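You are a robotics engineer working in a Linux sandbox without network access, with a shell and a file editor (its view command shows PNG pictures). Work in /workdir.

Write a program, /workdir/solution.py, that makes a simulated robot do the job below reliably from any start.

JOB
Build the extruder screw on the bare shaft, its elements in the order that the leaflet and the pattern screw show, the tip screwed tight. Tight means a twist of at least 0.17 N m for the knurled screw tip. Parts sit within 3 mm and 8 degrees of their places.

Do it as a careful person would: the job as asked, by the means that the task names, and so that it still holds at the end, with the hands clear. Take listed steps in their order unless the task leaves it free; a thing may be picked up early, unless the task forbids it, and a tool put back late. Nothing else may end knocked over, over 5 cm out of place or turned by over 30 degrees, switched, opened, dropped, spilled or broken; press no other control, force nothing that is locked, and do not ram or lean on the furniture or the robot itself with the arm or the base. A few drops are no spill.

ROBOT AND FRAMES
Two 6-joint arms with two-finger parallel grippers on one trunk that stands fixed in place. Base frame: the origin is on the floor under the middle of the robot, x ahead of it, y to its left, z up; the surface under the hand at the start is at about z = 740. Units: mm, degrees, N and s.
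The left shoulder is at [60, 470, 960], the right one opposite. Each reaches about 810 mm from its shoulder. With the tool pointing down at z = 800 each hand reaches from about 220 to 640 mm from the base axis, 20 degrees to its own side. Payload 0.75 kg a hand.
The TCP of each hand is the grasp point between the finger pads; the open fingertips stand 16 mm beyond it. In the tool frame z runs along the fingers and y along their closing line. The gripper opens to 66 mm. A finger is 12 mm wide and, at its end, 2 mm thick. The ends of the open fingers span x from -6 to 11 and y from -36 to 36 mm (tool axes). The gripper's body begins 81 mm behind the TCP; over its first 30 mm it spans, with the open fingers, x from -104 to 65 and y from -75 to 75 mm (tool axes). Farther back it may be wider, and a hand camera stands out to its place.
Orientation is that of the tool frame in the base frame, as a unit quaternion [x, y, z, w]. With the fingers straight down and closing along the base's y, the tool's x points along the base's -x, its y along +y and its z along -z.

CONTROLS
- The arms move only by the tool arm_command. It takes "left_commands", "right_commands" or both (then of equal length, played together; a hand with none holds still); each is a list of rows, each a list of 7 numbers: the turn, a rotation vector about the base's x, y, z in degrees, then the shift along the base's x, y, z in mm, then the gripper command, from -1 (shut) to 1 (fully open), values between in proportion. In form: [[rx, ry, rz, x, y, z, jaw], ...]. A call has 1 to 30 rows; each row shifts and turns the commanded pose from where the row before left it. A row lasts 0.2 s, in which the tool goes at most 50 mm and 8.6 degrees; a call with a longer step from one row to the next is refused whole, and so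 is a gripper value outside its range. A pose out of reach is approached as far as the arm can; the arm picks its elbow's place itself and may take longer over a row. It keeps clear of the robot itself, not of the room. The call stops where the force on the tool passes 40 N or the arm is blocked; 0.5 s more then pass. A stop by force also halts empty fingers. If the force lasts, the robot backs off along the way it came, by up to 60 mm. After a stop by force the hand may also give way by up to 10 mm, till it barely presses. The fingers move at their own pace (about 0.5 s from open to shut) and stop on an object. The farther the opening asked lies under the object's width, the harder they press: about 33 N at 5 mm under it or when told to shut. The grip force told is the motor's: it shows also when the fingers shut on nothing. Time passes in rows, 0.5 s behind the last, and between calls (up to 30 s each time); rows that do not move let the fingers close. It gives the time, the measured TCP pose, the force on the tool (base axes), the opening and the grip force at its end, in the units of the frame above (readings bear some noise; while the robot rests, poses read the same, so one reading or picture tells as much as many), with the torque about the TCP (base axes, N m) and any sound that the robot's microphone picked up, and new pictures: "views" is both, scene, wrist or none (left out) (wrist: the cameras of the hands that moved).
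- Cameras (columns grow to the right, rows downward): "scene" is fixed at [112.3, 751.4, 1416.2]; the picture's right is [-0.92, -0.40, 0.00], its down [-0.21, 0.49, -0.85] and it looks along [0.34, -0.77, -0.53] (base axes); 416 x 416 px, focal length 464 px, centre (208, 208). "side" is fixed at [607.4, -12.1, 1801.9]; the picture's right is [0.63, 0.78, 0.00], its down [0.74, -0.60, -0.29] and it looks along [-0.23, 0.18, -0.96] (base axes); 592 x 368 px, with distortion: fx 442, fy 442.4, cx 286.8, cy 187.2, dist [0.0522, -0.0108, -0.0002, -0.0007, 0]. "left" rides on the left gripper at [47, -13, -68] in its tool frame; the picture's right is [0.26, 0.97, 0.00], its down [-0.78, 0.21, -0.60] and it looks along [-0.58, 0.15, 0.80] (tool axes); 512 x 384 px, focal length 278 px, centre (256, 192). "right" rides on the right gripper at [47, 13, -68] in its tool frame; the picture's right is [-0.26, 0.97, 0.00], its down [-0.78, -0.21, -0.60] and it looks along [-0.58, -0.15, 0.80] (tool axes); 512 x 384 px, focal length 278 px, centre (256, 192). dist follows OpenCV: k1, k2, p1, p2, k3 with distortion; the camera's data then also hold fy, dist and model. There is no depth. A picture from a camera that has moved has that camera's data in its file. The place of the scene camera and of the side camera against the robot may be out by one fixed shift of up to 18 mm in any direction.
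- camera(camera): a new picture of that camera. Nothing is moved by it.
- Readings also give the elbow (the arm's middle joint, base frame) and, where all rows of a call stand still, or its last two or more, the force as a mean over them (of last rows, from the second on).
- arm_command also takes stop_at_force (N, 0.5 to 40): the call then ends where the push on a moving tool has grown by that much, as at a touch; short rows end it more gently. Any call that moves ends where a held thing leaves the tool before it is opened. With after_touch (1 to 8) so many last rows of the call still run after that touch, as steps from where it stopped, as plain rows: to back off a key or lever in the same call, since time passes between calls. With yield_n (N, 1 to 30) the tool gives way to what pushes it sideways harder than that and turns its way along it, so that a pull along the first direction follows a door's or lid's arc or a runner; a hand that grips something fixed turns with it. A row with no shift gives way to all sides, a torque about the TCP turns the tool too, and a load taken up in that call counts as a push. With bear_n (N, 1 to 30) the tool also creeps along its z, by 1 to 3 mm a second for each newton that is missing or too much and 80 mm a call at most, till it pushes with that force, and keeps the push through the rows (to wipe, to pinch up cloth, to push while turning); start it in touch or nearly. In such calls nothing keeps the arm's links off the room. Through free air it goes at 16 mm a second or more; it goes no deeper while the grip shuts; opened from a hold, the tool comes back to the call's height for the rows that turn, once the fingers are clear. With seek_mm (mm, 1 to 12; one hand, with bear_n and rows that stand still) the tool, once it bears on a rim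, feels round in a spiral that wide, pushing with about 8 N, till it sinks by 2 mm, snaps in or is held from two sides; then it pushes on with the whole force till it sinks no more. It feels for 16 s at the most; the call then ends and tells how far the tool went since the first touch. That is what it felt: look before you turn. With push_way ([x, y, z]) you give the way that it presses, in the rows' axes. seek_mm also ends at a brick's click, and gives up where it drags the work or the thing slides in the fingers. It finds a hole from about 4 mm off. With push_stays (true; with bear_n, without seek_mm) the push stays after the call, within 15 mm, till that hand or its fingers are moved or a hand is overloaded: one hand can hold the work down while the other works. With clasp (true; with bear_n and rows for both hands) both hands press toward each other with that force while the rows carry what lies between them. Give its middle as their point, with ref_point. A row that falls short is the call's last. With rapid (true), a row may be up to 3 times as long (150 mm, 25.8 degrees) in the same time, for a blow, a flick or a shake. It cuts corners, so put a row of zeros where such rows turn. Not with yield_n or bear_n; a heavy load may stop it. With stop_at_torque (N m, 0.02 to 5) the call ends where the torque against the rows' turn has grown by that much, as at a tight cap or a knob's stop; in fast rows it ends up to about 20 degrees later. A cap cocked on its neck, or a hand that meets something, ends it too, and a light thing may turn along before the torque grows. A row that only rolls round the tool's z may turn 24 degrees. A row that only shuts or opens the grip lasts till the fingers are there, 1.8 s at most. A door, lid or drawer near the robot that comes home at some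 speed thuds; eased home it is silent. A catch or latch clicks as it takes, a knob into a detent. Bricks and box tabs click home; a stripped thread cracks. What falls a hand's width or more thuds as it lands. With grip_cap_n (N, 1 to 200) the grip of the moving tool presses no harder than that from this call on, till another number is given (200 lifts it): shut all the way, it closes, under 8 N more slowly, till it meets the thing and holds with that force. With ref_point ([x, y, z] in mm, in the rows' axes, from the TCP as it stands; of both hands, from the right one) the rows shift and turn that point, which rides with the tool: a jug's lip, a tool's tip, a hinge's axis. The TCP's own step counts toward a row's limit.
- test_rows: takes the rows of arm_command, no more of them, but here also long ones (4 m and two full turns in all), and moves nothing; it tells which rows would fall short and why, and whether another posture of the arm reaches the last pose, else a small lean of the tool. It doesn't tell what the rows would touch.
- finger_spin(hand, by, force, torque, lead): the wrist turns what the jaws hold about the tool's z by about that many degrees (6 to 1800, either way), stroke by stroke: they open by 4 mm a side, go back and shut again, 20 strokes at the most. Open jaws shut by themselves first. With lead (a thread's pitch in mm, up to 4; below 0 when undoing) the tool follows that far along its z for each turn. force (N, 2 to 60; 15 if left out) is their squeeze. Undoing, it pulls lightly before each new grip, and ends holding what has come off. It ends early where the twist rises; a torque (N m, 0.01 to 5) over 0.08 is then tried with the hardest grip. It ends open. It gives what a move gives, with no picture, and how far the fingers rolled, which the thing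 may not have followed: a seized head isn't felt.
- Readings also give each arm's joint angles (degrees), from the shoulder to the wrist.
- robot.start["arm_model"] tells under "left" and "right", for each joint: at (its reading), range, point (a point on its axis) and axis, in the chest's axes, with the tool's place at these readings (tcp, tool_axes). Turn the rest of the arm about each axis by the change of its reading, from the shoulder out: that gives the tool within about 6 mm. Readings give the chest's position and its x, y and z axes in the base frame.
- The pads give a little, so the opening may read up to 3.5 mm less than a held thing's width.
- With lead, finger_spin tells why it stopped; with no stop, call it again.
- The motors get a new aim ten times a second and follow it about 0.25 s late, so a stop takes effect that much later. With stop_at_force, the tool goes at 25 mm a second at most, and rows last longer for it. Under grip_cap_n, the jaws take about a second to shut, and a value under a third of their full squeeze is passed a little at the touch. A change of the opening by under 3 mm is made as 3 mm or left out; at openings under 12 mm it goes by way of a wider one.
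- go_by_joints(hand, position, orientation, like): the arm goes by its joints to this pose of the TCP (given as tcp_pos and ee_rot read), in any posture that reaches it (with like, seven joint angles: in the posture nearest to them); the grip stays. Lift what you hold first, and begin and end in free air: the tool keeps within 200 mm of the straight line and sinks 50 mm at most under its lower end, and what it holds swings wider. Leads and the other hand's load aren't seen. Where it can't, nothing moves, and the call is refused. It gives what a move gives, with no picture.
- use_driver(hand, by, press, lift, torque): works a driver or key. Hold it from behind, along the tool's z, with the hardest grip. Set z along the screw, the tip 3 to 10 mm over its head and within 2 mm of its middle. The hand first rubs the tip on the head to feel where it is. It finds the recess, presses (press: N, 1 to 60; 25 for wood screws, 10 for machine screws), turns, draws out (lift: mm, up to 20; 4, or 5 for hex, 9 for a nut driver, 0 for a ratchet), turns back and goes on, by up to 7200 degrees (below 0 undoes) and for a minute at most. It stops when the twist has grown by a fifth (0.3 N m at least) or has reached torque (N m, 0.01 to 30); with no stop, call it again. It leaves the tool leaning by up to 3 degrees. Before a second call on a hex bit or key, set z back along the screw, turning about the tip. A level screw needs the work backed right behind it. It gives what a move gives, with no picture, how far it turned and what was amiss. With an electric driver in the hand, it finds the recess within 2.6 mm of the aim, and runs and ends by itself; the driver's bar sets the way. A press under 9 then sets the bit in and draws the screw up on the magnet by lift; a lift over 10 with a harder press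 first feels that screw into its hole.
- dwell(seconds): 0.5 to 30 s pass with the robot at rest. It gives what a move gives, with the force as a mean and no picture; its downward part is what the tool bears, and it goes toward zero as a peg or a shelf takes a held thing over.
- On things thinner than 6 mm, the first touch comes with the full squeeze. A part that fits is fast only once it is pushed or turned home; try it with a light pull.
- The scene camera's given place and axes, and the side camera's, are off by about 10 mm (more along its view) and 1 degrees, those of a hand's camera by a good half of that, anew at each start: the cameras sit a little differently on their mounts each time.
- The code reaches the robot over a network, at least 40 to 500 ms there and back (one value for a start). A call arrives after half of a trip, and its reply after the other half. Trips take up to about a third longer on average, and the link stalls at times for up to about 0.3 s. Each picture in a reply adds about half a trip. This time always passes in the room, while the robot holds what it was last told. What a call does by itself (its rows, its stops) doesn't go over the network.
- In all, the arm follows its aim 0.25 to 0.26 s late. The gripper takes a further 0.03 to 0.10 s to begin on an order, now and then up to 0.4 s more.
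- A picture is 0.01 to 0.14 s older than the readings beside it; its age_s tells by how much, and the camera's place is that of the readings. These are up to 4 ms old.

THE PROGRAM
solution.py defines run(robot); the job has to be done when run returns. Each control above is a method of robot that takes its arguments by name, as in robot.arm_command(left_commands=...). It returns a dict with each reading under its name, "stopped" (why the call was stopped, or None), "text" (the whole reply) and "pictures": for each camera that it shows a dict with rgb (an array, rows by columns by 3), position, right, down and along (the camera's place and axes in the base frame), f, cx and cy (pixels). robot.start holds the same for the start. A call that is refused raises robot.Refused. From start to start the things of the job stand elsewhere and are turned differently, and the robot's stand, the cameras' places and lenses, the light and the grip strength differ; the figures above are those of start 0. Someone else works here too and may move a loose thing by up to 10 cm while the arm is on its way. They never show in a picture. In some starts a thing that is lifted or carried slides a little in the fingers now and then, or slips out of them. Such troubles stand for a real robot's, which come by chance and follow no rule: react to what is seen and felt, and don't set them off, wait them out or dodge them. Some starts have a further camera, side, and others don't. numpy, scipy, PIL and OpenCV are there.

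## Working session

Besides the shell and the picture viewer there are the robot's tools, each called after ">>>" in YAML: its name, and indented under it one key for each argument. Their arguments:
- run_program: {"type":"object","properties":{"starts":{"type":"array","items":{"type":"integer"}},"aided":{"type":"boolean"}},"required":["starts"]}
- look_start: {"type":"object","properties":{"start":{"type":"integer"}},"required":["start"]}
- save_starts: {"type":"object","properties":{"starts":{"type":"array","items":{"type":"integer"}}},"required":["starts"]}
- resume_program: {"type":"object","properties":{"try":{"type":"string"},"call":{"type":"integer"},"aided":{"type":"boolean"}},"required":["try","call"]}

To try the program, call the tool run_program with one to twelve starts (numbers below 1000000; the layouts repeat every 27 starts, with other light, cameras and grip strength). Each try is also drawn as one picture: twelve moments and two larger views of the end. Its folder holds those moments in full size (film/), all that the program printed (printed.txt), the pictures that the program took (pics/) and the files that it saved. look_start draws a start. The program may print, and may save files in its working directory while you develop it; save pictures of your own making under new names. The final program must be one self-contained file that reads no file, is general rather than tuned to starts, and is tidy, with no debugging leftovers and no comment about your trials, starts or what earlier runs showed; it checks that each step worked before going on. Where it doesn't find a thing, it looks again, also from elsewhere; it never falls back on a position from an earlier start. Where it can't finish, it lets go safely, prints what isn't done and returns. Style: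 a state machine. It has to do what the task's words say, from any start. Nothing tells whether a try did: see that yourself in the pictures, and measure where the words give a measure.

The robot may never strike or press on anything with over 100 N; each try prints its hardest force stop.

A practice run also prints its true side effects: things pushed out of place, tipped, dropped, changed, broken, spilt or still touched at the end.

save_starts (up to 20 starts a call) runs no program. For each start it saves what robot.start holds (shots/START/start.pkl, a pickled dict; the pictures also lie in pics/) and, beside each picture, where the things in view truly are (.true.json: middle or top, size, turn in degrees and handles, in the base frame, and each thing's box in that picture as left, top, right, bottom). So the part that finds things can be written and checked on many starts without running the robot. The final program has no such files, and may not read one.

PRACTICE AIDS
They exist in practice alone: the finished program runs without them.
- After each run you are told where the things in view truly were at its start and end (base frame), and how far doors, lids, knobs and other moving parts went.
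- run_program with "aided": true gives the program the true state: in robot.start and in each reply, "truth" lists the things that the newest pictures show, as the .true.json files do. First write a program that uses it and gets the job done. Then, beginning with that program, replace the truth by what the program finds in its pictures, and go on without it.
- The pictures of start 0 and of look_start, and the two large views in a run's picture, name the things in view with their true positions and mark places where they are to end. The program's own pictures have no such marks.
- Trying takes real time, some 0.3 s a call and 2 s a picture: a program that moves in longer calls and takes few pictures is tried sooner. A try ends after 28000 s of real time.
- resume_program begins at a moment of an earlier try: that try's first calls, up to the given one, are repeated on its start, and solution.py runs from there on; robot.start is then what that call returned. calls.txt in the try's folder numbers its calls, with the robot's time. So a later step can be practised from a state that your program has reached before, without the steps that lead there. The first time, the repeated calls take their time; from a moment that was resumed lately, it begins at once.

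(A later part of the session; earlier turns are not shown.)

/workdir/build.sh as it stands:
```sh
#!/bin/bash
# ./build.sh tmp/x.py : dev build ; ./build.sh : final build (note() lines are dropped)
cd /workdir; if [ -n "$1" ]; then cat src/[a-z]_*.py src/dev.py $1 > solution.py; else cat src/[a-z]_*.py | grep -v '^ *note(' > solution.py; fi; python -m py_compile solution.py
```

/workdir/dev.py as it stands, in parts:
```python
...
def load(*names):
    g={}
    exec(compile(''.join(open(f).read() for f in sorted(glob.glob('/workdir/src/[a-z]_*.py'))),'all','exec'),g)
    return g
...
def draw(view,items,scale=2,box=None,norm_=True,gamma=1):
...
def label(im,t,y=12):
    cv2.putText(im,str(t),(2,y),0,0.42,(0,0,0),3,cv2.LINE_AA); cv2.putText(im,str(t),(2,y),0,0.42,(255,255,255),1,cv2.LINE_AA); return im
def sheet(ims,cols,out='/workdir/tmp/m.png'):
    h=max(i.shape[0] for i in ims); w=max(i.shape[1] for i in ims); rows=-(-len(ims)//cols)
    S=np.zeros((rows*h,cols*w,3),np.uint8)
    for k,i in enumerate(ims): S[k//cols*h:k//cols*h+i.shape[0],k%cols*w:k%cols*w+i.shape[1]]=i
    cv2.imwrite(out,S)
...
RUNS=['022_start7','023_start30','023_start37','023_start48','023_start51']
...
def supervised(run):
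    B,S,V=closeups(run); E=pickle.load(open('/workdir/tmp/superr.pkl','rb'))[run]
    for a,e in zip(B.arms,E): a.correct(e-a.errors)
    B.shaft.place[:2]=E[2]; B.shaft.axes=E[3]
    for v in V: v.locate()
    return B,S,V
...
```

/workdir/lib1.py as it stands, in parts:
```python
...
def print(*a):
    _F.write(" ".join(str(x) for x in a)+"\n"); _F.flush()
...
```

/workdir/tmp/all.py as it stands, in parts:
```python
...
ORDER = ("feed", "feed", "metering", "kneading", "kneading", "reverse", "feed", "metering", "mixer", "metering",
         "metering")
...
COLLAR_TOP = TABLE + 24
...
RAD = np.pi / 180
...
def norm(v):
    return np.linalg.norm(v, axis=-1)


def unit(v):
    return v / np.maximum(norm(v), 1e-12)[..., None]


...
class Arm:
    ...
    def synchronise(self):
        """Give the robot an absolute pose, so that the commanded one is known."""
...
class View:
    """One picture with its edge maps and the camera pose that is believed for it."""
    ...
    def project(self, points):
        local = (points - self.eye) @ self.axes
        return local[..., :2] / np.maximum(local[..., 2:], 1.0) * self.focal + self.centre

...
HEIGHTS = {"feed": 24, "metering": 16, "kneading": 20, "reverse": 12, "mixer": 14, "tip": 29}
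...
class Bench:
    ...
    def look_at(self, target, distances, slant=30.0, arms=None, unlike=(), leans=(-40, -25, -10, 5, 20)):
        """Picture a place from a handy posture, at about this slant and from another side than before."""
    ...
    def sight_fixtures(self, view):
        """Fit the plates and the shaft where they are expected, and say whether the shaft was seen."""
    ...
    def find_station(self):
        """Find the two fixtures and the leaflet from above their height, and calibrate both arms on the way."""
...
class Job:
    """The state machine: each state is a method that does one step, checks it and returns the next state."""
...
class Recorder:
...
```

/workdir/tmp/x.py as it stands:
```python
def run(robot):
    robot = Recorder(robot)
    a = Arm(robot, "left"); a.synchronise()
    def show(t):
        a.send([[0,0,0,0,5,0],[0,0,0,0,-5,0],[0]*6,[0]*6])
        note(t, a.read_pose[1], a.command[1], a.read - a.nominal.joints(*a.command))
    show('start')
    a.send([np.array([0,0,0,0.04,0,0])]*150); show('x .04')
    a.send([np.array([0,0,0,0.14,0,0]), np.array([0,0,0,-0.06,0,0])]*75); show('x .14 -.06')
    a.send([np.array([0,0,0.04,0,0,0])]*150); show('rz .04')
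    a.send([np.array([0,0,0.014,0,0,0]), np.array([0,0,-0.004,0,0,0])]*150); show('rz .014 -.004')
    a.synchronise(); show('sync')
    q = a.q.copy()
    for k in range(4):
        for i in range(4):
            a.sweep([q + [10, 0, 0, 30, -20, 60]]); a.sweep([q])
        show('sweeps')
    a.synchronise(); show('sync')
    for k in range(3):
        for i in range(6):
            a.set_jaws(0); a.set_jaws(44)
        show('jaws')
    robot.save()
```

```bash
cd /workdir; cat dev.py; cat src/dev.py; cat tmp/job.py; cat src/h_station.py
```

```text
import pickle,glob,json,time,sys
def load(*names):
    g={}
    exec(compile(''.join(open(f).read() for f in sorted(glob.glob('/workdir/src/[a-z]_*.py'))),'all','exec'),g)
    return g
open('/workdir/tmp/all.py','w').write(''.join(open(f).read() for f in sorted(glob.glob('/workdir/src/[a-z]_*.py')))+open('/workdir/src/dev.py').read().replace('def note','def note_'))
sys.path.insert(0,'/workdir/tmp')
import builtins; builtins.note=print
from all import *
np.set_printoptions(precision=2,suppress=True,linewidth=200)
LAY=pickle.load(open('/workdir/layouts.pkl','rb'))
def draw(view,items,scale=2,box=None,norm_=True,gamma=1):
    im=view.rgb[...,::-1].astype(np.float32)
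    x0,y0,x1,y1=box if box is not None else (0,0,view.width,view.height)
    M=np.array([[scale,0,(0.5-x0)*scale-.5],[0,scale,(0.5-y0)*scale-.5]],np.float32)
    im=cv2.warpAffine(im,M,(int(round((x1-x0)*scale)),int(round((y1-y0)*scale))),flags=cv2.INTER_CUBIC)
    if norm_:
        lo,hi=np.percentile(im,0.5),np.percentile(im,99.5); im=np.clip((im-lo)/(hi-lo+1e-6),0,1)**gamma*255
    im=np.clip(im,0,255).astype(np.uint8)
    cols=[(0,0,255),(0,255,0),(255,0,255),(255,255,0),(0,255,255),(255,128,0),(255,255,255)]
    for uv,T in items:
        for q,t in zip(np.reshape(uv,(-1,2)),T if np.ndim(T) else [T]*10**5):
            if abs(q).max()<5000: cv2.circle(im,(int(((q[0]-x0+.5)*scale-.5)*8),int(((q[1]-y0+.5)*scale-.5)*8)),8,cols[int(t)%7],-1,cv2.LINE_AA,3)
    return np.ascontiguousarray(im[::-1,::-1])
def label(im,t,y=12):
    cv2.putText(im,str(t),(2,y),0,0.42,(0,0,0),3,cv2.LINE_AA); cv2.putText(im,str(t),(2,y),0,0.42,(255,255,255),1,cv2.LINE_AA); return im
def sheet(ims,cols,out='/workdir/tmp/m.png'):
    h=max(i.shape[0] for i in ims); w=max(i.shape[1] for i in ims); rows=-(-len(ims)//cols)
    S=np.zeros((rows*h,cols*w,3),np.uint8)
    for k,i in enumerate(ims): S[k//cols*h:k//cols*h+i.shape[0],k%cols*w:k%cols*w+i.shape[1]]=i
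    cv2.imwrite(out,S)
class Fake:
    def __init__(s,start): s.start=start
def shots(run):
    """(arm, picture, truth) for each wrist picture of a logged run, with the arm's readings as they were"""
    st,log=pickle.load(open(f'/workdir/runs/{run}/log.pkl','rb')); arms={h:Arm(Fake(st),h) for h in ('left','right')}
    for n,k,r in log:
        if 'left_tcp_pos' in r:
            for a in arms.values(): a.take_readings(r)
        if n=='camera' and k['camera'] in arms: yield arms[k['camera']],r['pictures'][k['camera']],r.get('truth')
def views(run):
    V=[View(p,a) for a,p,t in shots(run)]; arms=[]
    for h in ('left','right'):
        W=[v for v in V if v.arm.name==h]; a=W[0].arm; arms.append(a); O=[v for v in W if v.gap>60][:10]
        a.mount=find_mount(O)[0]
    for v in V: hide_fingers(v.locate())
    return arms,V
def calib(run,verbose=False):
    arms,V=views(run); at=Atlas(arms); plates=[]
    for rep in range(2):
        at.views=[]
        for v in V:
            v.locate()
            for c in blue_patches(v):
                f=fit_plate(v,c)
                if f.score>0.52 and f.seen>0.7:
                    t=[t for t in plates if norm(t.place-f.place)<110]
                    if not t: t=[Thing('plate',rz(heading(f.axes[:,0])),np.r_[f.place[:2],750])]; plates+=t
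                    at.add(v,t[0],f)
        at.solve(3,30); at.solve(3)
    for v in V: v.locate()
    plates.sort(key=lambda t:t.place@t.axes[:,0])
    return arms,V,at,plates
KIND={'feed element':'feed','metering element':'metering','kneading block':'kneading','reverse element':'reverse','toothed mixer':'mixer','knurled screw tip':'tip'}
class Replay:
    def __init__(s,run):
        s.start,s.log=pickle.load(open(f'/workdir/runs/{run}/log.pkl','rb')); s.n=0; s.truth=s.start.get('truth'); s.Refused=type('Refused',(Exception,),{})
    def __getattr__(s,name):
        if name.startswith('__'): raise AttributeError
        def call(**k):
            n,kk,r=s.log[s.n]; s.n+=1
            assert n==name,(n,name,s.n)
            if r.get('truth'): s.truth=r['truth']
            return r
        return call
RUNS=['022_start7','023_start30','023_start37','023_start48','023_start51']
def closeups(run):
    B,S,rec,T0=pickle.load(open(f'/workdir/tmp/cu_{run}.pkl','rb')); V=[]
    for h,read,gap,pic,truth in rec:
        a=B.arms[h=='right']; a.read=read; a.gap=gap; v=View(pic,a).locate(); hide_fingers(v); v.truth=[t for t in truth if t['name'] in KIND]; V.append(v)
    return B,S,V
def true_axes(t):
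    if t['tilt']>45: return rz(t['yaw'])@ry(90)
    return rz(t['yaw'])
def aimed(v):
    tool=v.arm.linkage.pose(v.arm.true_of(v.read))[0]; s=tool@unit(np.array([-0.28,0.1*v.arm.side,0.96]))
    p=v.eye+s*(750-v.eye[2])/s[2]
    return min(v.truth,key=lambda t:norm(np.array(t['centre'])-p))
def crop(v,f,size=200,dots=True,mm=24):
    c=v.project(f.place); r=mm*v.scale(f.place)
    return draw(v,[(f.outline()[1],0)] if dots else [],size/(2*r),(c[0]-r,c[1]-r,c[0]+r,c[1]+r))[:size-1,:size-1].copy()
def supervised(run):
    B,S,V=closeups(run); E=pickle.load(open('/workdir/tmp/superr.pkl','rb'))[run]
    for a,e in zip(B.arms,E): a.correct(e-a.errors)
    B.shaft.place[:2]=E[2]; B.shaft.axes=E[3]
    for v in V: v.locate()
    return B,S,V
STATIONS={0:(390,100),1:(390,190),2:(490,50),3:(390,50),4:(390,-50),5:(440,100),6:(490,0),7:(490,0),8:(390,-50),9:(390,-50),10:(417.7,-133.9,-45),11:(390,0),12:(340,0),13:(440,100),14:(465,-50),15:(440,0),16:(390,0),17:(390,-50),18:(490,50),19:(490,0),20:(390,100),21:(390,50),22:(390,-200),23:(440,170),24:(440,0),25:(490,0),26:(390,-100)}
def fake_bench(L,rng=None):
    st=pickle.load(open(f'/workdir/shots/{L}/start.pkl','rb')); B=Bench(Fake(st)); x,y,yaw=(*STATIONS[L],0)[:3]; R=rz(yaw)
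    B.shaft=Thing('plate',R,[x,y,750]); B.pattern=Thing('plate',R,B.shaft.place+R@[180,-140,0]); B.leaflet=Thing('leaflet',R,B.shaft.place+R@[255,130,-10]); B.plates=[B.shaft,B.pattern]
    B.parts=[Thing(KIND[t['name']],true_axes(t),t['centre']) for t in LAY[L] if t['name'] in KIND]
    B.plain=((BENCH_GRID[...,0]>min(p.place[0] for p in B.parts)-20)&(norm(BENCH_GRID-B.shaft.place)<400)).astype(float)
    return B
def lags(run,upto=None):
    """per arm_command call: arm, read joints before/after, commanded joints, way, rows"""
    st,log=pickle.load(open(f'/workdir/runs/{run}/log.pkl','rb')); arms={h:Arm(Fake(st),h) for h in ('left','right')}; out=[]; known=set(); way={h:np.zeros(6) for h in arms}
    for i,(n,k,r) in enumerate(log[:upto]):
        if n=='go_by_joints':
            a=arms[k['hand']]; a.command=(Rotation.from_quat(k['orientation']).as_matrix(),np.array(k['position'])); a.take_readings(r); known.add(a.name)
        if n=='arm_command':
            h='left' if 'left_commands' in k else 'right'; a=arms[h]; rows=np.array(k[h+'_commands']); q0=a.read.copy(); C=[a.nominal.joints(*a.command)]
            for row in rows:
                a.command=turn(row[:3])@a.command[0],a.command[1]+row[3:6]; C.append(a.nominal.joints(*a.command))
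            a.take_readings(r)
            if r['stopped']: a.command=a.read_pose
            if h in known: out.append(dict(i=i+1,h=h,q0=q0,q=a.read.copy(),C=np.array(C),rows=rows,gap=a.gap,arm=a,r=r))
    return out
def trace(run,a,b,word=None,joints=False):
    """calls a..b of a run: believed tcp, and the true pose of the part nearest to it"""
    import os
    st,log=pickle.load(open(f'/workdir/runs/{run}/log.pkl','rb')); ns=sorted(int(f[:-2]) for f in os.listdir(f'/workdir/runs/{run}/states')); n0=ns[0]
    n=max(x for x in ns if x<=b-1); job,s=restore(f'/workdir/runs/{run}/states/{n}.z',Fake(st)); arms={x.name:x for x in job.bench.arms}
    for i in range(a,b):
        nm,k,r=log[i-n0]
        if nm!='arm_command': print(i+1,nm); continue
        arm=arms['left' if 'left_commands' in k else 'right']; arm.take_readings(r); tool,tcp=arm.pose
        T=[t for t in r.get('truth') or [] if t['name'] in KIND]; t=min(T,key=lambda t:norm(t['centre']-tcp)) if T else None
        print(i+1,len(k[arm.name+'_commands']),arm.name[0],tcp,'az %.1f lean %.1f roll %.1f'%(heading(tool[:,1])-90,np.arcsin(-tool[2,0])/RAD,np.arcsin(tool[2,1])/RAD),arm.gap,arm.read if joints else np.array(r[arm.name+'_wrist_force']),t and (t['name'][:4],t['centre'],t['yaw'],t['tilt']),r['stopped'] or '')
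def pics(run,a,b,state=None):
    """views of the camera calls a..b of a run, located with the errors of the next checkpoint"""
    import os
    st,log=pickle.load(open(f'/workdir/runs/{run}/log.pkl','rb')); ns=sorted(int(f[:-2]) for f in os.listdir(f'/workdir/runs/{run}/states')); n0=ns[0]
    n=state or min([x for x in ns if x>=b] or ns[-1:]); job,s=restore(f'/workdir/runs/{run}/states/{n}.z',Fake(st)); arms={x.name:x for x in job.bench.arms}; V=[]
    for i in range(max(a-3,n0),min(b,len(log)+n0)):
        nm,k,r=log[i-n0]
        if 'left_tcp_pos' in r:
            for x in arms.values(): x.take_readings(r)
        if nm=='camera' and i+1>=a:
            v=View(r['pictures'][k['camera']],arms[k['camera']]).locate(); hide_fingers(v); v.n=i+1; v.truth=[t for t in r.get('truth') or [] if t['name'] in KIND]; V.append(v)
    return job,V
STATIONS.update({1:(390,200),8:(390,-100),14:(440,-50),23:(440,150),22:(390,-200)})
def state(run,name=None,k=-1):
    st=pickle.load(open(f'/workdir/shots/0/start.pkl','rb')); ns=[int(l.split()[2]) for l in open(f'/workdir/runs/{run}/out.txt') if l.startswith('STATE '+(name or ''))]
    return restore(f'/workdir/runs/{run}/states/{ns[k]}.z',Fake(st))[0]
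_restore=restore
def restore(path,robot):
    job,s=_restore(path,robot)
    if not hasattr(job.bench,'whim'): job.bench.whim,job.bench.chance=0,np.random.default_rng(0)
    return job,s
def simulate(B,verbose=False,limit=40):
    """planner only: returns list of (kind,cost,type) or failure text"""
    out=[]; order=ORDER+('tip',); rng=np.random.default_rng(0)
    park={a:np.array([12.0*a.side,-24,104,0,95,0]) for a in B.arms}
    while len(B.stack)<12 and len(out)<limit:
        kind=order[len(B.stack)]; P=Planner(B)
        try: m=P.next_move([p for p in B.parts if p.kind==kind])
        except Trouble as e: return out,f'{e} {[p.place for p in B.parts if p.kind==kind]}'
        arm,part=m.arm,m.part; B.busy=arm; arm.gap=44; arm.load=None
        tool,tcp=m.grasp(part.axes,part.place); q=arm.linkage.joints(tool,tcp-HOVER*m.way(tool))
        out.append((kind[:2]+('' if m.place is None else 'X' if m.rough else 'R')+f'{m.cost:.0f}'))
        try:
            find_way(arm,B.room(),park[arm],q); B.parts.remove(part); arm.gap=24; arm.load=(part.place-tcp)@tool
            if m.place is None: goal=arm.linkage.joints(m.attitude,beside_stud(m.attitude,B.stud)+10*UP)
            else: goal=arm.linkage.joints(m.attitude,np.r_[m.place[:2],755]-m.attitude@arm.load-HOVER*m.way(m.attitude))
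            find_way(arm,B.room(),q,goal)
        except Trouble as e: return out,f'{e} {part.place}'
        arm.load=None
        if m.place is None: B.stack.append(kind)
        else:
            axes=m.attitude@tool.T@part.axes
            axes=rz(yaw_of(axes))@(ry(90) if lies(axes) else np.eye(3))
            B.parts.append(Thing(kind,axes,resting_place(kind,axes,m.place)))
    if len(B.stack)<12: return out,'loops'
    try: a,lean,first,span=Planner(B).strokes()
    except Trouble as e: return out,str(e)
    return out+[f'{a.name[0]}{lean}/{span}'],None


import pickle, time
np.set_printoptions(precision=2, suppress=True, linewidth=200)
_OUT = []
def note(*a):
    if not _OUT: _OUT.append(open("out.txt", "w"))
    _OUT[0].write(" ".join(str(x) for x in a) + "\n"); _OUT[0].flush()
class Recorder:
    def __init__(s, robot): s.r = robot; s.start = robot.start; s.Refused = robot.Refused; s.log = []; s.truth = robot.start.get('truth'); s.n = 0
    def __getattr__(s, name):
        f = getattr(s.r, name)
        def call(**k):
            s.n += 1
            r = f(**k); s.log.append((name, k, r))
            if r.get('truth'): s.truth = r['truth']
            return r
        return call
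    def save(s): pickle.dump((s.start, s.log), open('log.pkl', 'wb'))
import io, zlib, os
def checkpoint(job, state, folder='.'):
    class P(pickle.Pickler):
        def persistent_id(s, o):
            if o is job.robot: return 'robot'
            if isinstance(o, type) and o.__module__ == __name__: return 'class ' + o.__name__
            if o is job.bench.maps or o is job.bench.surveys: return 'list'
    b = io.BytesIO(); P(b).dump((job, state.__name__)); os.makedirs(folder + '/states', exist_ok=True)
    open(f'{folder}/states/{job.robot.n}.z', 'wb').write(zlib.compress(b.getvalue(), 1))
    return job.robot.n
def restore(path, robot):
    class U(pickle.Unpickler):
        def persistent_load(s, p): return robot if p == 'robot' else [] if p == 'list' else globals()[p[6:]]
        def find_class(s, m, n): return globals()[n] if n in globals() and not m.startswith(('numpy', 'builtins')) else super().find_class(m, n)
    job, name = U(io.BytesIO(zlib.decompress(open(path, 'rb').read()))).load()
    robot.n = int(os.path.basename(path)[:-2])
    return job, getattr(job, name)
def truly(robot, word):
    return [(t['centre'], t.get('tilt'), t.get('yaw')) for t in robot.truth or [] if word in t['name']]
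def run(robot):
    robot = Recorder(robot)
    job = Job(robot)
    try: job.run(job.survey)
    finally: robot.save()


# ---------------------------------------------------------------- finding the fixtures and the leaflet

def bench_white(view):
    """The colour of the bare bench in a view."""
    pixels = view.rgb[view.open > 0][::7].astype(float)
    grey = pixels.mean(1)
    return np.median(pixels[(grey >= np.percentile(grey, 60)) & (grey <= np.percentile(grey, 90))], axis=0) + 1


def blue_patches(view):
    """The middle of each blue patch, or group of patches, that is about as large as a fixture's plate."""
    colour = cv2.GaussianBlur(view.rgb.astype(np.float32), (0, 0), 1.0) / bench_white(view)
    red, blue = colour[..., 0], colour[..., 2]
    mask = ((blue - red) > 0.2 * blue + 0.045) & (view.open > 0)
    patches = []
    for joined in (19, 5):
        count, regions = cv2.connectedComponents(cv2.dilate(mask.astype(np.uint8), np.ones((joined, joined), np.uint8)))
        for region in range(1, count):
            pixels = np.argwhere((regions == region) & mask)[:, ::-1]
            if len(pixels) > 100:
                centre, sides, _ = cv2.minAreaRect(view.on_level(pixels, TABLE + 8)[:, :2].astype(np.float32))
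                new = all(norm(centre - other[:2]) > 10 for other in patches)
                if new and 40 < min(sides) and 60 < max(sides) < 170 and norm(centre - view.eye[:2]) < 800:
                    patches.append(np.r_[centre, TABLE + 10])
    return patches


def fit_plate(view, centre):
    fits = sorted((Fit(view, PLATE, rz(yaw), centre).search(18) for yaw in range(-180, 180, 6)), key=lambda f: -f.score)
    return max((fit.refine([2.5, 2.5, 5, 8, 8, 10]) for fit in fits[:6]), key=lambda f: f.score)


def fit_leaflet(view, centre, yaw):
    """Take a blue patch for the leaflet's view from above, and fit the sheet round it."""
    panel = SHEET_PANEL.mean(0)
    middle = view.on_level(view.project(centre), TABLE + panel[2])
    fits = sorted((Fit(view, SHEET, rz(yaw + more), middle - rz(yaw + more) @ panel).search(25)
                   for more in np.arange(-21, 21.1, 1.5)), key=lambda f: -f.score)
    return max((fit.refine([0.7, 0.7, 3, 8, 8, 3]) for fit in fits[:3]), key=lambda f: f.score)


def hide_hull(image, view, points):
    """Clear what a convex body covers in a view."""
    ahead = (points - view.eye) @ view.axes[:, 2] > 15
    if ahead.sum() > 2:
        pixels = np.clip(view.project(points[ahead]), -4000, 4000).astype(np.int32)
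        cv2.fillConvexPoly(image, cv2.convexHull(pixels), 0)


def post_points(xy, bottom, top, radius):
    rim = apply(rz(np.arange(0, 360, 30)), [radius, 0, 0])
    return np.concatenate([rim + [xy[0], xy[1], z] for z in np.linspace(bottom, top, 8)])
```

```bash
cd /workdir; cat > tmp/k.py <<'E'
from dev import *
ims=[]
for run in RUNS:
    B,S,V=supervised(run)
    for v in V[-2:]:
        P=B.pattern.place
        pts=np.array([[*P[:2],z] for z in COLLAR_TOP+np.r_[0,np.cumsum([HEIGHTS[k] for k in ORDER])]])
        uv=v.project(pts); c=uv.mean(0)
        ims.append(draw(v,[(uv,0)],2,(c[0]-70,c[1]-160,c[0]+70,c[1]+160),norm_=False))
sheet(ims,5)
E
./py tmp/k.py
```

```text
(no output)
```

View /workdir/tmp/m.png

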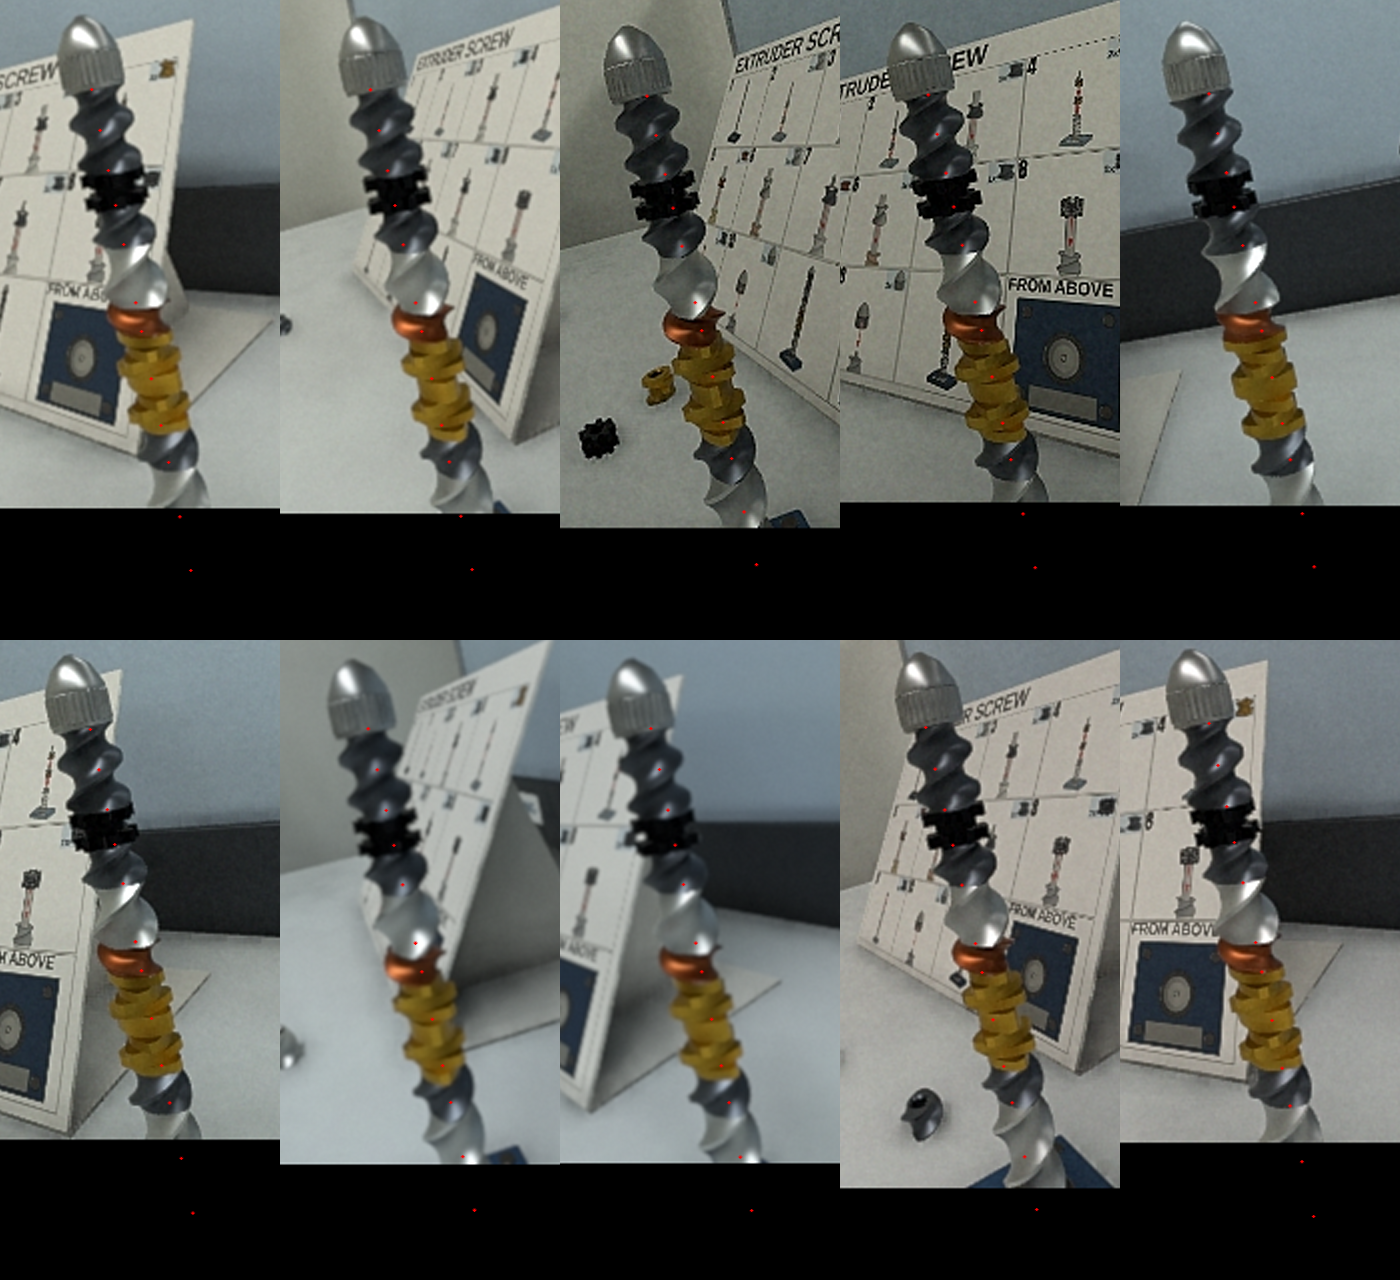

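```bash
cd /workdir; cat > tmp/pj.py <<'E'
def run(robot):
    robot = Recorder(robot)
    job = Job(robot); bench = job.bench; out = []
    for arm in bench.arms: arm.synchronise()
    bench.find_station()
    sights = []
    for level in (800, 900, 800, 900):
        target = np.r_[bench.pattern.place[:2], level]
        try:
            view = bench.look_at(target, (190, 240, 300), 60, unlike=sights[-2:-1], leans=(5, 20, 35, 50))
        except Trouble as t:
            print(t); continue
        sights.append(unit(target - view.eye))
        bench.sight_fixtures(view); view.maps = None
        out.append((view.picture, view.axes, view.eye, view.open > 0, bench.pattern.place, bench.pattern.axes))
    pickle.dump(out, open('pat.pkl', 'wb'))
E
./build.sh tmp/pj.py; du -sh runs; df -h . | tail -1
```

```text
4.1G	runs
/dev/vda        252G  6.2G   75G   8% /
```

>>> run_program:
  starts: [28,29,31,34,41,42,46,49,52,64]
  aided: true

```text
start 28: the program ran to its end; ended at 185 s after 71 calls; force stops 0; side effects: none; picture: runs/040_start28/film.png
truly, at the start (base frame, mm): feed element middle [485.0, 310.0, 752.0], turned -177.0 degrees; feed element middle [477.0, 111.0, 752.0], turned -139.0 degrees; metering element middle [287.0, 409.0, 748.0], turned -19.0 degrees; kneading block middle [506.0, 186.0, 750.0], turned -56.0 degrees; kneading block middle [292.0, 183.0, 750.0], turned 76.0 degrees; reverse element middle [211.0, 248.0, 746.0], turned 42.0 degrees; feed element middle [348.0, -155.0, 752.0], turned -170.0 degrees; metering element middle [258.0, 326.0, 748.0], turned -22.0 degrees; toothed mixer middle [361.0, 48.0, 747.0], turned -29.0 degrees; metering element middle [345.0, 316.0, 748.0], turned -115.0 degrees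; metering element middle [543.0, 415.0, 748.0], turned 175.0 degrees; knurled screw tip middle [289.0, -99.0, 752.0], turned 80.0 degrees
truly, at the end (base frame, mm): feed element middle [485.0, 310.0, 752.0], turned -177.0 degrees; feed element middle [477.0, 111.0, 752.0], turned -139.0 degrees; metering element middle [287.0, 409.0, 748.0], turned -19.0 degrees; kneading block middle [506.0, 186.0, 750.0], turned -56.0 degrees; kneading block middle [292.0, 183.0, 750.0], turned 76.0 degrees; reverse element middle [211.0, 248.0, 746.0], turned 42.0 degrees; feed element middle [348.0, -155.0, 752.0], turned -170.0 degrees; metering element middle [258.0, 326.0, 748.0], turned -22.0 degrees; toothed mixer middle [361.0, 48.0, 747.0], turned -29.0 degrees; metering element middle [345.0, 316.0, 748.0], turned -115.0 degrees; metering element middle [543.0, 415.0, 748.0], turned 175.0 degrees; knurled screw tip middle [289.0, -99.0, 752.0], turned 80.0 degrees; leaflet middle [707.0, 387.0, 873.0], turned -79.0 degrees

start 29: the program ran to its end; ended at 199 s after 74 calls; force stops 0; side effects: none; picture: runs/040_start29/film.png
truly, at the start (base frame, mm): feed element middle [428.0, -79.0, 752.0], turned -94.0 degrees; feed element middle [572.0, 26.0, 752.0], turned 159.0 degrees; metering element middle [521.0, -111.0, 748.0], turned 70.0 degrees; kneading block middle [392.0, -167.0, 750.0], turned 179.0 degrees; kneading block middle [448.0, -157.0, 750.0], turned 46.0 degrees; reverse element middle [507.0, 130.0, 746.0], turned -151.0 degrees; feed element middle [395.0, -224.0, 752.0], turned 23.0 degrees; metering element middle [486.0, 211.0, 748.0], turned 109.0 degrees; toothed mixer middle [483.0, -57.0, 747.0],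 turned -96.0 degrees; metering element middle [301.0, 107.0, 748.0], turned 168.0 degrees; metering element middle [374.0, 46.0, 748.0], turned -134.0 degrees; knurled screw tip middle [610.0, 175.0, 752.0], turned -65.0 degrees
truly, at the end (base frame, mm): feed element middle [428.0, -79.0, 752.0], turned -94.0 degrees; feed element middle [572.0, 26.0, 752.0], turned 159.0 degrees; metering element middle [521.0, -111.0, 748.0], turned 70.0 degrees; kneading block middle [392.0, -167.0, 750.0], turned 179.0 degrees; kneading block middle [448.0, -157.0, 750.0], turned 46.0 degrees; reverse element middle [507.0, 130.0, 746.0], turned -151.0 degrees; feed element middle [395.0, -224.0, 752.0], turned 23.0 degrees; metering element middle [486.0, 211.0, 748.0], turned 109.0 degrees; toothed mixer middle [483.0, -57.0, 747.0], turned -96.0 degrees; metering element middle [301.0, 107.0, 748.0], turned 168.0 degrees; metering element middle [374.0, 46.0, 748.0], turned -134.0 degrees; knurled screw tip middle [610.0, 175.0, 752.0], turned -65.0 degrees; leaflet middle [797.0, 233.0, 873.0], turned -84.0 degrees; pellet jar middle [890.0, -390.0, 820.0], turned -105.0 degrees

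start 31: the program ran to its end; ended at 201 s after 76 calls; force stops 0; side effects: none; picture: runs/040_start31/film.png
truly, at the start (base frame, mm): feed element middle [230.0, 60.0, 752.0], turned -110.0 degrees; feed element middle [332.0, -186.0, 752.0], turned 97.0 degrees; metering element middle [201.0, -53.0, 748.0], turned -52.0 degrees; kneading block middle [308.0, 16.0, 750.0], turned 36.0 degrees; kneading block middle [370.0, 53.0, 750.0], turned -160.0 degrees; reverse element middle [474.0, 68.0, 746.0], turned -152.0 degrees; feed element middle [292.0, -124.0, 752.0], turned 145.0 degrees; metering element middle [258.0, 184.0, 748.0], turned 142.0 degrees; toothed mixer middle [487.0, -100.0, 747.0], turned 153.0 degrees; metering element middle [415.0, 139.0, 748.0], turned -109.0 degrees; metering element middle [330.0, 136.0, 748.0], turned 26.0 degrees; knurled screw tip middle [518.0, -200.0, 752.0], turned -42.0 degrees
truly, at the end (base frame, mm): feed element middle [230.0, 60.0, 752.0], turned -110.0 degrees; feed element middle [332.0, -186.0, 752.0], turned 97.0 degrees; metering element middle [201.0, -53.0, 748.0], turned -52.0 degrees; kneading block middle [308.0, 16.0, 750.0], turned 36.0 degrees; kneading block middle [370.0, 53.0, 750.0], turned -160.0 degrees; reverse element middle [474.0, 68.0, 746.0], turned -152.0 degrees; feed element middle [292.0, -124.0, 752.0], turned 145.0 degrees; metering element middle [258.0, 184.0, 748.0], turned 142.0 degrees; toothed mixer middle [487.0, -100.0, 747.0], turned 153.0 degrees; metering element middle [415.0, 139.0, 748.0], turned -109.0 degrees; metering element middle [330.0, 136.0, 748.0], turned 26.0 degrees; knurled screw tip middle [518.0, -200.0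, 752.0], turned -42.0 degrees; pellet jar middle [790.0, -490.0, 820.0], turned -105.0 degrees; leaflet middle [718.0, 48.0, 873.0], turned -82.0 degrees

start 34: the program ran to its end; ended at 197 s after 76 calls; force stops 0; side effects: none; picture: runs/040_start34/film.png
truly, at the start (base frame, mm): feed element middle [547.0, 371.0, 752.0], turned -70.0 degrees; feed element middle [579.0, 163.0, 752.0], turned 24.0 degrees; metering element middle [344.0, -67.0, 748.0], turned 99.0 degrees; kneading block middle [361.0, 43.0, 750.0], turned 147.0 degrees; kneading block middle [358.0, -268.0, 750.0], turned -158.0 degrees; reverse element middle [587.0, -82.0, 746.0], turned 13.0 degrees; feed element middle [508.0, -277.0, 752.0], turned 66.0 degrees; metering element middle [655.0, 251.0, 748.0], turned -73.0 degrees; toothed mixer middle [471.0, -104.0, 747.0], turned -99.0 degrees; metering element middle [408.0, -39.0, 748.0], turned -108.0 degrees; metering element middle [500.0, 192.0, 748.0], turned 111.0 degrees; knurled screw tip middle [441.0, 216.0, 752.0], turned 127.0 degrees
truly, at the end (base frame, mm): feed element middle [547.0, 371.0, 752.0], turned -70.0 degrees; feed element middle [579.0, 163.0, 752.0], turned 24.0 degrees; kneading block middle [361.0, 43.0, 750.0], turned 147.0 degrees; kneading block middle [358.0, -268.0, 750.0], turned -158.0 degrees; reverse element middle [587.0, -82.0, 746.0], turned 13.0 degrees; feed element middle [508.0, -277.0, 752.0], turned 66.0 degrees; metering element middle [655.0, 251.0, 748.0], turned -73.0 degrees; toothed mixer middle [471.0, -104.0, 747.0], turned -99.0 degrees; metering element middle [408.0, -39.0, 748.0], turned -108.0 degrees; metering element middle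 [500.0, 192.0, 748.0], turned 111.0 degrees; knurled screw tip middle [441.0, 216.0, 752.0], turned 127.0 degrees; pellet jar middle [890.0, -440.0, 820.0], turned -105.0 degrees

start 41: the program ran to its end; ended at 195 s after 75 calls; force stops 0; side effects: none; picture: runs/040_start41/film.png
truly, at the start (base frame, mm): feed element middle [400.0, 85.0, 752.0], turned -130.0 degrees; feed element middle [443.0, -368.0, 752.0], turned -97.0 degrees; metering element middle [280.0, 102.0, 748.0], turned 144.0 degrees; kneading block middle [370.0, -278.0, 750.0], turned 68.0 degrees; kneading block middle [541.0, -40.0, 750.0], turned 108.0 degrees; reverse element middle [363.0, 216.0, 746.0], turned -128.0 degrees; feed element middle [487.0, 35.0, 752.0], turned 66.0 degrees; metering element middle [550.0, 82.0, 748.0], turned -49.0 degrees; toothed mixer middle [376.0, -192.0, 747.0], turned -97.0 degrees; metering element middle [350.0, 145.0, 748.0], turned -75.0 degrees; metering element middle [479.0, -193.0, 748.0], turned 18.0 degrees; knurled screw tip middle [336.0, -118.0, 752.0], turned 0.0 degrees
truly, at the end (base frame, mm): feed element middle [400.0, 85.0, 752.0], turned -130.0 degrees; feed element middle [443.0, -368.0, 752.0], turned -97.0 degrees; metering element middle [280.0, 102.0, 748.0], turned 144.0 degrees; kneading block middle [370.0, -278.0, 750.0], turned 68.0 degrees; kneading block middle [541.0, -40.0, 750.0], turned 108.0 degrees; reverse element middle [363.0, 216.0, 746.0], turned -128.0 degrees; feed element middle [487.0, 35.0, 752.0], turned 66.0 degrees; metering element middle [550.0, 82.0, 748.0], turned -49.0 degrees; toothed mixer middle [376.0, -192.0, 747.0], turned -97.0 degrees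; metering element middle [350.0, 145.0, 748.0], turned -75.0 degrees; metering element middle [479.0, -193.0, 748.0], turned 18.0 degrees; knurled screw tip middle [336.0, -118.0, 752.0], turned 0.0 degrees; leaflet middle [754.0, 85.0, 873.0], turned -102.0 degrees; pellet jar middle [840.0, -490.0, 820.0], turned -105.0 degrees

start 42: the program ran to its end; ended at 197 s after 74 calls; force stops 0; side effects: none; picture: runs/040_start42/film.png
truly, at the start (base frame, mm): feed element middle [386.0, 201.0, 752.0], turned -152.0 degrees; feed element middle [556.0, -287.0, 752.0], turned -106.0 degrees; metering element middle [561.0, 165.0, 748.0], turned 125.0 degrees; kneading block middle [390.0, 119.0, 750.0], turned -153.0 degrees; kneading block middle [350.0, -368.0, 750.0], turned 32.0 degrees; reverse element middle [319.0, 51.0, 746.0], turned -24.0 degrees; feed element middle [320.0, -200.0, 752.0], turned -35.0 degrees; metering element middle [522.0, 10.0, 748.0], turned 85.0 degrees; toothed mixer middle [248.0, 55.0, 747.0], turned 176.0 degrees; metering element middle [321.0, -16.0, 748.0], turned 148.0 degrees; metering element middle [435.0, -113.0, 748.0], turned 11.0 degrees; knurled screw tip middle [553.0, -102.0, 752.0], turned -109.0 degrees
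truly, at the end (base frame, mm): feed element middle [386.0, 201.0, 752.0], turned -152.0 degrees; feed element middle [556.0, -287.0, 752.0], turned -106.0 degrees; metering element middle [561.0, 165.0, 748.0], turned 125.0 degrees; kneading block middle [350.0, -368.0, 750.0], turned 32.0 degrees; reverse element middle [319.0, 51.0, 746.0], turned -24.0 degrees; feed element middle [320.0, -200.0, 752.0], turned -35.0 degrees; metering element middle [522.0, 10.0, 748.0], turned 85.0 degrees; toothed mixer middle [248.0, 55.0, 747.0], turned 176.0 degrees; metering element middle [321.0, -16.0, 748.0], turned 148.0 degrees; metering element middle [435.0, -113.0, 748.0], turned 11.0 degrees; knurled screw tip middle [553.0, -102.0, 752.0], turned -109.0 degrees

start 46: the program ran to its end; ended at 210 s after 72 calls; force stops 0; side effects: none; picture: runs/040_start46/film.png
truly, at the start (base frame, mm): feed element middle [323.0, 126.0, 752.0], turned 87.0 degrees; feed element middle [522.0, -128.0, 752.0], turned 16.0 degrees; metering element middle [590.0, -105.0, 748.0], turned -63.0 degrees; kneading block middle [287.0, 238.0, 750.0], turned 42.0 degrees; kneading block middle [608.0, -254.0, 750.0], turned 67.0 degrees; reverse element middle [506.0, 164.0, 746.0], turned 73.0 degrees; feed element middle [462.0, -125.0, 752.0], turned 164.0 degrees; metering element middle [561.0, 119.0, 748.0], turned 137.0 degrees; toothed mixer middle [425.0, -336.0, 747.0], turned -78.0 degrees; metering element middle [445.0, 136.0, 748.0], turned -70.0 degrees; metering element middle [600.0, -24.0, 748.0], turned -99.0 degrees; knurled screw tip middle [393.0, -245.0, 752.0], turned 4.0 degrees
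truly, at the end (base frame, mm): feed element middle [323.0, 126.0, 752.0], turned 87.0 degrees; feed element middle [522.0, -128.0, 752.0], turned 16.0 degrees; metering element middle [590.0, -105.0, 748.0], turned -63.0 degrees; kneading block middle [287.0, 238.0, 750.0], turned 42.0 degrees; kneading block middle [608.0, -254.0, 750.0], turned 67.0 degrees; reverse element middle [506.0, 164.0, 746.0], turned 73.0 degrees; feed element middle [462.0, -125.0, 752.0], turned 164.0 degrees; metering element middle [561.0, 119.0, 748.0], turned 137.0 degrees; toothed mixer middle [425.0, -336.0, 747.0], turned -78.0 degrees; metering element middle [445.0, 136.0, 748.0], turned -70.0 degrees; metering element middle [600.0, -24.0, 748.0], turned -99.0 degrees; knurled screw tip middle [393.0, -245.0, 752.0], turned 4.0 degrees; leaflet middle [810.0, 198.0, 873.0], turned -74.0 degrees

start 49: the program ran to its end; ended at 219 s after 77 calls; force stops 0; side effects: none; picture: runs/040_start49/film.png
truly, at the start (base frame, mm): feed element middle [456.0, 190.0, 752.0], turned 158.0 degrees; feed element middle [391.0, -466.0, 752.0], turned -83.0 degrees; metering element middle [282.0, -213.0, 748.0], turned 86.0 degrees; kneading block middle [547.0, -151.0, 750.0], turned -33.0 degrees; kneading block middle [324.0, -579.0, 750.0], turned -64.0 degrees; reverse element middle [347.0, -6.0, 746.0], turned 3.0 degrees; feed element middle [332.0, -90.0, 752.0], turned 44.0 degrees; metering element middle [535.0, -65.0, 748.0], turned 18.0 degrees; toothed mixer middle [350.0, -283.0, 747.0], turned 19.0 degrees; metering element middle [276.0, -27.0, 748.0], turned -53.0 degrees; metering element middle [287.0, -272.0, 748.0], turned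 -148.0 degrees; knurled screw tip middle [401.0, -38.0, 752.0], turned -138.0 degrees
truly, at the end (base frame, mm): feed element middle [456.0, 190.0, 752.0], turned 158.0 degrees; feed element middle [391.0, -466.0, 752.0], turned -83.0 degrees; metering element middle [282.0, -213.0, 748.0], turned 86.0 degrees; kneading block middle [547.0, -151.0, 750.0], turned -33.0 degrees; kneading block middle [324.0, -579.0, 750.0], turned -64.0 degrees; reverse element middle [347.0, -6.0, 746.0], turned 3.0 degrees; feed element middle [332.0, -90.0, 752.0], turned 44.0 degrees; metering element middle [535.0, -65.0, 748.0], turned 18.0 degrees; toothed mixer middle [350.0, -283.0, 747.0], turned 19.0 degrees; metering element middle [276.0, -27.0, 748.0], turned -53.0 degrees; metering element middle [287.0, -272.0, 748.0], turned -148.0 degrees; knurled screw tip middle [401.0, -38.0, 752.0], turned -138.0 degrees; pellet jar middle [790.0, -640.0, 820.0], turned -105.0 degrees; leaflet middle [742.0, -144.0, 873.0], turned -86.0 degrees

start 52: the program ran to its end; ended at 201 s after 75 calls; force stops 0; side effects: none; picture: runs/040_start52/film.png
truly, at the start (base frame, mm): feed element middle [440.0, 245.0, 752.0], turned -123.0 degrees; feed element middle [568.0, -248.0, 752.0], turned 139.0 degrees; metering element middle [339.0, -170.0, 748.0], turned 179.0 degrees; kneading block middle [478.0, 88.0, 750.0], turned -33.0 degrees; kneading block middle [377.0, -50.0, 750.0], turned 69.0 degrees; reverse element middle [411.0, 68.0, 746.0], turned 60.0 degrees; feed element middle [649.0, -324.0, 752.0], turned 171.0 degrees; metering element middle [294.0, 124.0, 748.0], turned -43.0 degrees; toothed mixer middle [421.0, 7.0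, 747.0], turned -92.0 degrees; metering element middle [489.0, -199.0, 748.0], turned 76.0 degrees; metering element middle [612.0, 125.0, 748.0], turned 164.0 degrees; knurled screw tip middle [432.0, -229.0, 752.0], turned -82.0 degrees
truly, at the end (base frame, mm): feed element middle [440.0, 245.0, 752.0], turned -123.0 degrees; feed element middle [568.0, -248.0, 752.0], turned 139.0 degrees; metering element middle [339.0, -170.0, 748.0], turned 179.0 degrees; kneading block middle [478.0, 88.0, 750.0], turned -33.0 degrees; kneading block middle [377.0, -50.0, 750.0], turned 69.0 degrees; reverse element middle [411.0, 68.0, 746.0], turned 60.0 degrees; feed element middle [649.0, -324.0, 752.0], turned 171.0 degrees; metering element middle [294.0, 124.0, 748.0], turned -43.0 degrees; toothed mixer middle [421.0, 7.0, 747.0], turned -92.0 degrees; metering element middle [489.0, -199.0, 748.0], turned 76.0 degrees; metering element middle [612.0, 125.0, 748.0], turned 164.0 degrees; knurled screw tip middle [432.0, -229.0, 752.0], turned -82.0 degrees; pellet jar middle [890.0, -490.0, 820.0], turned -105.0 degrees

start 64: the program ran to its end; ended at 236 s after 90 calls; force stops 0; side effects: none; picture: runs/040_start64/film.png
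truly, at the start (base frame, mm): feed element middle [445.0, -213.0, 752.0], turned -16.0 degrees; feed element middle [501.0, -254.0, 752.0], turned 7.0 degrees; metering element middle [299.0, -288.0, 748.0], turned -113.0 degrees; kneading block middle [553.0, -112.0, 750.0], turned -79.0 degrees; kneading block middle [218.0, -92.0, 750.0], turned 131.0 degrees; reverse element middle [337.0, -98.0, 746.0], turned -147.0 degrees; feed element middle [323.0, -215.0, 752.0], turned 164.0 degrees; metering element middle [373.0, 102.0, 748.0], turned -81.0 degrees; toothed mixer middle [370.0, -37.0, 747.0], turned 95.0 degrees; metering element middle [508.0, -27.0, 748.0], turned -6.0 degrees; metering element middle [265.0, -328.0, 748.0], turned -13.0 degrees; knurled screw tip middle [385.0, -261.0, 752.0], turned 114.0 degrees
truly, at the end (base frame, mm): feed element middle [445.0, -213.0, 752.0], turned -16.0 degrees; feed element middle [501.0, -254.0, 752.0], turned 7.0 degrees; metering element middle [299.0, -288.0, 748.0], turned -113.0 degrees; kneading block middle [553.0, -112.0, 750.0], turned -79.0 degrees; kneading block middle [218.0, -92.0, 750.0], turned 131.0 degrees; reverse element middle [337.0, -98.0, 746.0], turned -147.0 degrees; feed element middle [323.0, -215.0, 752.0], turned 164.0 degrees; metering element middle [373.0, 102.0, 748.0], turned -81.0 degrees; toothed mixer middle [370.0, -37.0, 747.0], turned 95.0 degrees; metering element middle [508.0, -27.0, 748.0], turned -6.0 degrees; metering element middle [265.0, -328.0, 748.0], turned -13.0 degrees; knurled screw tip middle [385.0, -261.0, 752.0], turned 114.0 degrees; pellet jar middle [389.0, -728.0, 820.0], turned -150.0 degrees; leaflet middle [755.0, -231.0, 873.0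], turned -134.0 degrees
```

```bash
cd /workdir; cat > tmp/pat.py <<'E'
from dev import *
def patviews(d):
    out=[]
    for pic,axes,eye,op,place,pa in pickle.load(open(d+'/pat.pkl','rb')):
        v=View(pic); v.axes,v.eye,v.open=axes,eye,op.astype(np.float32); out.append(v)
    return out,place,pa
DIRS=sorted(glob.glob('/workdir/runs/040_*'))
E
cat > tmp/k.py <<'E'
from pat import *
ims=[]
for d in DIRS:
    V,P,pa=patviews(d)
    for v in V:
        pts=np.array([[*P[:2],z] for z in COLLAR_TOP+np.r_[0,np.cumsum([HEIGHTS[k] for k in ORDER])]])
        uv=v.project(pts); c=uv.mean(0); w=P+[0,0,100]-v.eye
        ims.append(label(draw(v,[(uv,0)],1,(c[0]-65,c[1]-160,c[0]+65,c[1]+160),norm_=False),f'{d[-2:]} {norm(w):.0f} {np.arccos(-unit(w)[2])/RAD:.0f}'))
sheet(ims,12)
E
PYTHONPATH=tmp ./py tmp/k.py
```

```text
Traceback (most recent call last):
  File "/workdir/tmp/k.py", line 1, in <module>
    from pat import *
  File "/workdir/tmp/pat.py", line 1, in <module>
    from dev import *
  File "/workdir/dev.py", line 9, in <module>
    from all import *
  File "/workdir/tmp/all.py", line 10, in <module>
    import cv2
ModuleNotFoundError: No module named 'cv2'
```

View /workdir/tmp/m.png

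```text
The path /workdir/tmp/m.png does not exist. Please provide a valid path.
```

```bash
cd /workdir; cat py; ./py tmp/k.py; ls -la tmp/m.png
```

```text
#!/bin/bash
cd /workdir; rm -f tmp/m.png; OMP_NUM_THREADS=1 OPENBLAS_NUM_THREADS=1 PYTHONPATH=/workdir:$PYTHONPATH python "$@"
-rw-r--r-- 1 agent agent 2427429 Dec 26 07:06 tmp/m.png
```

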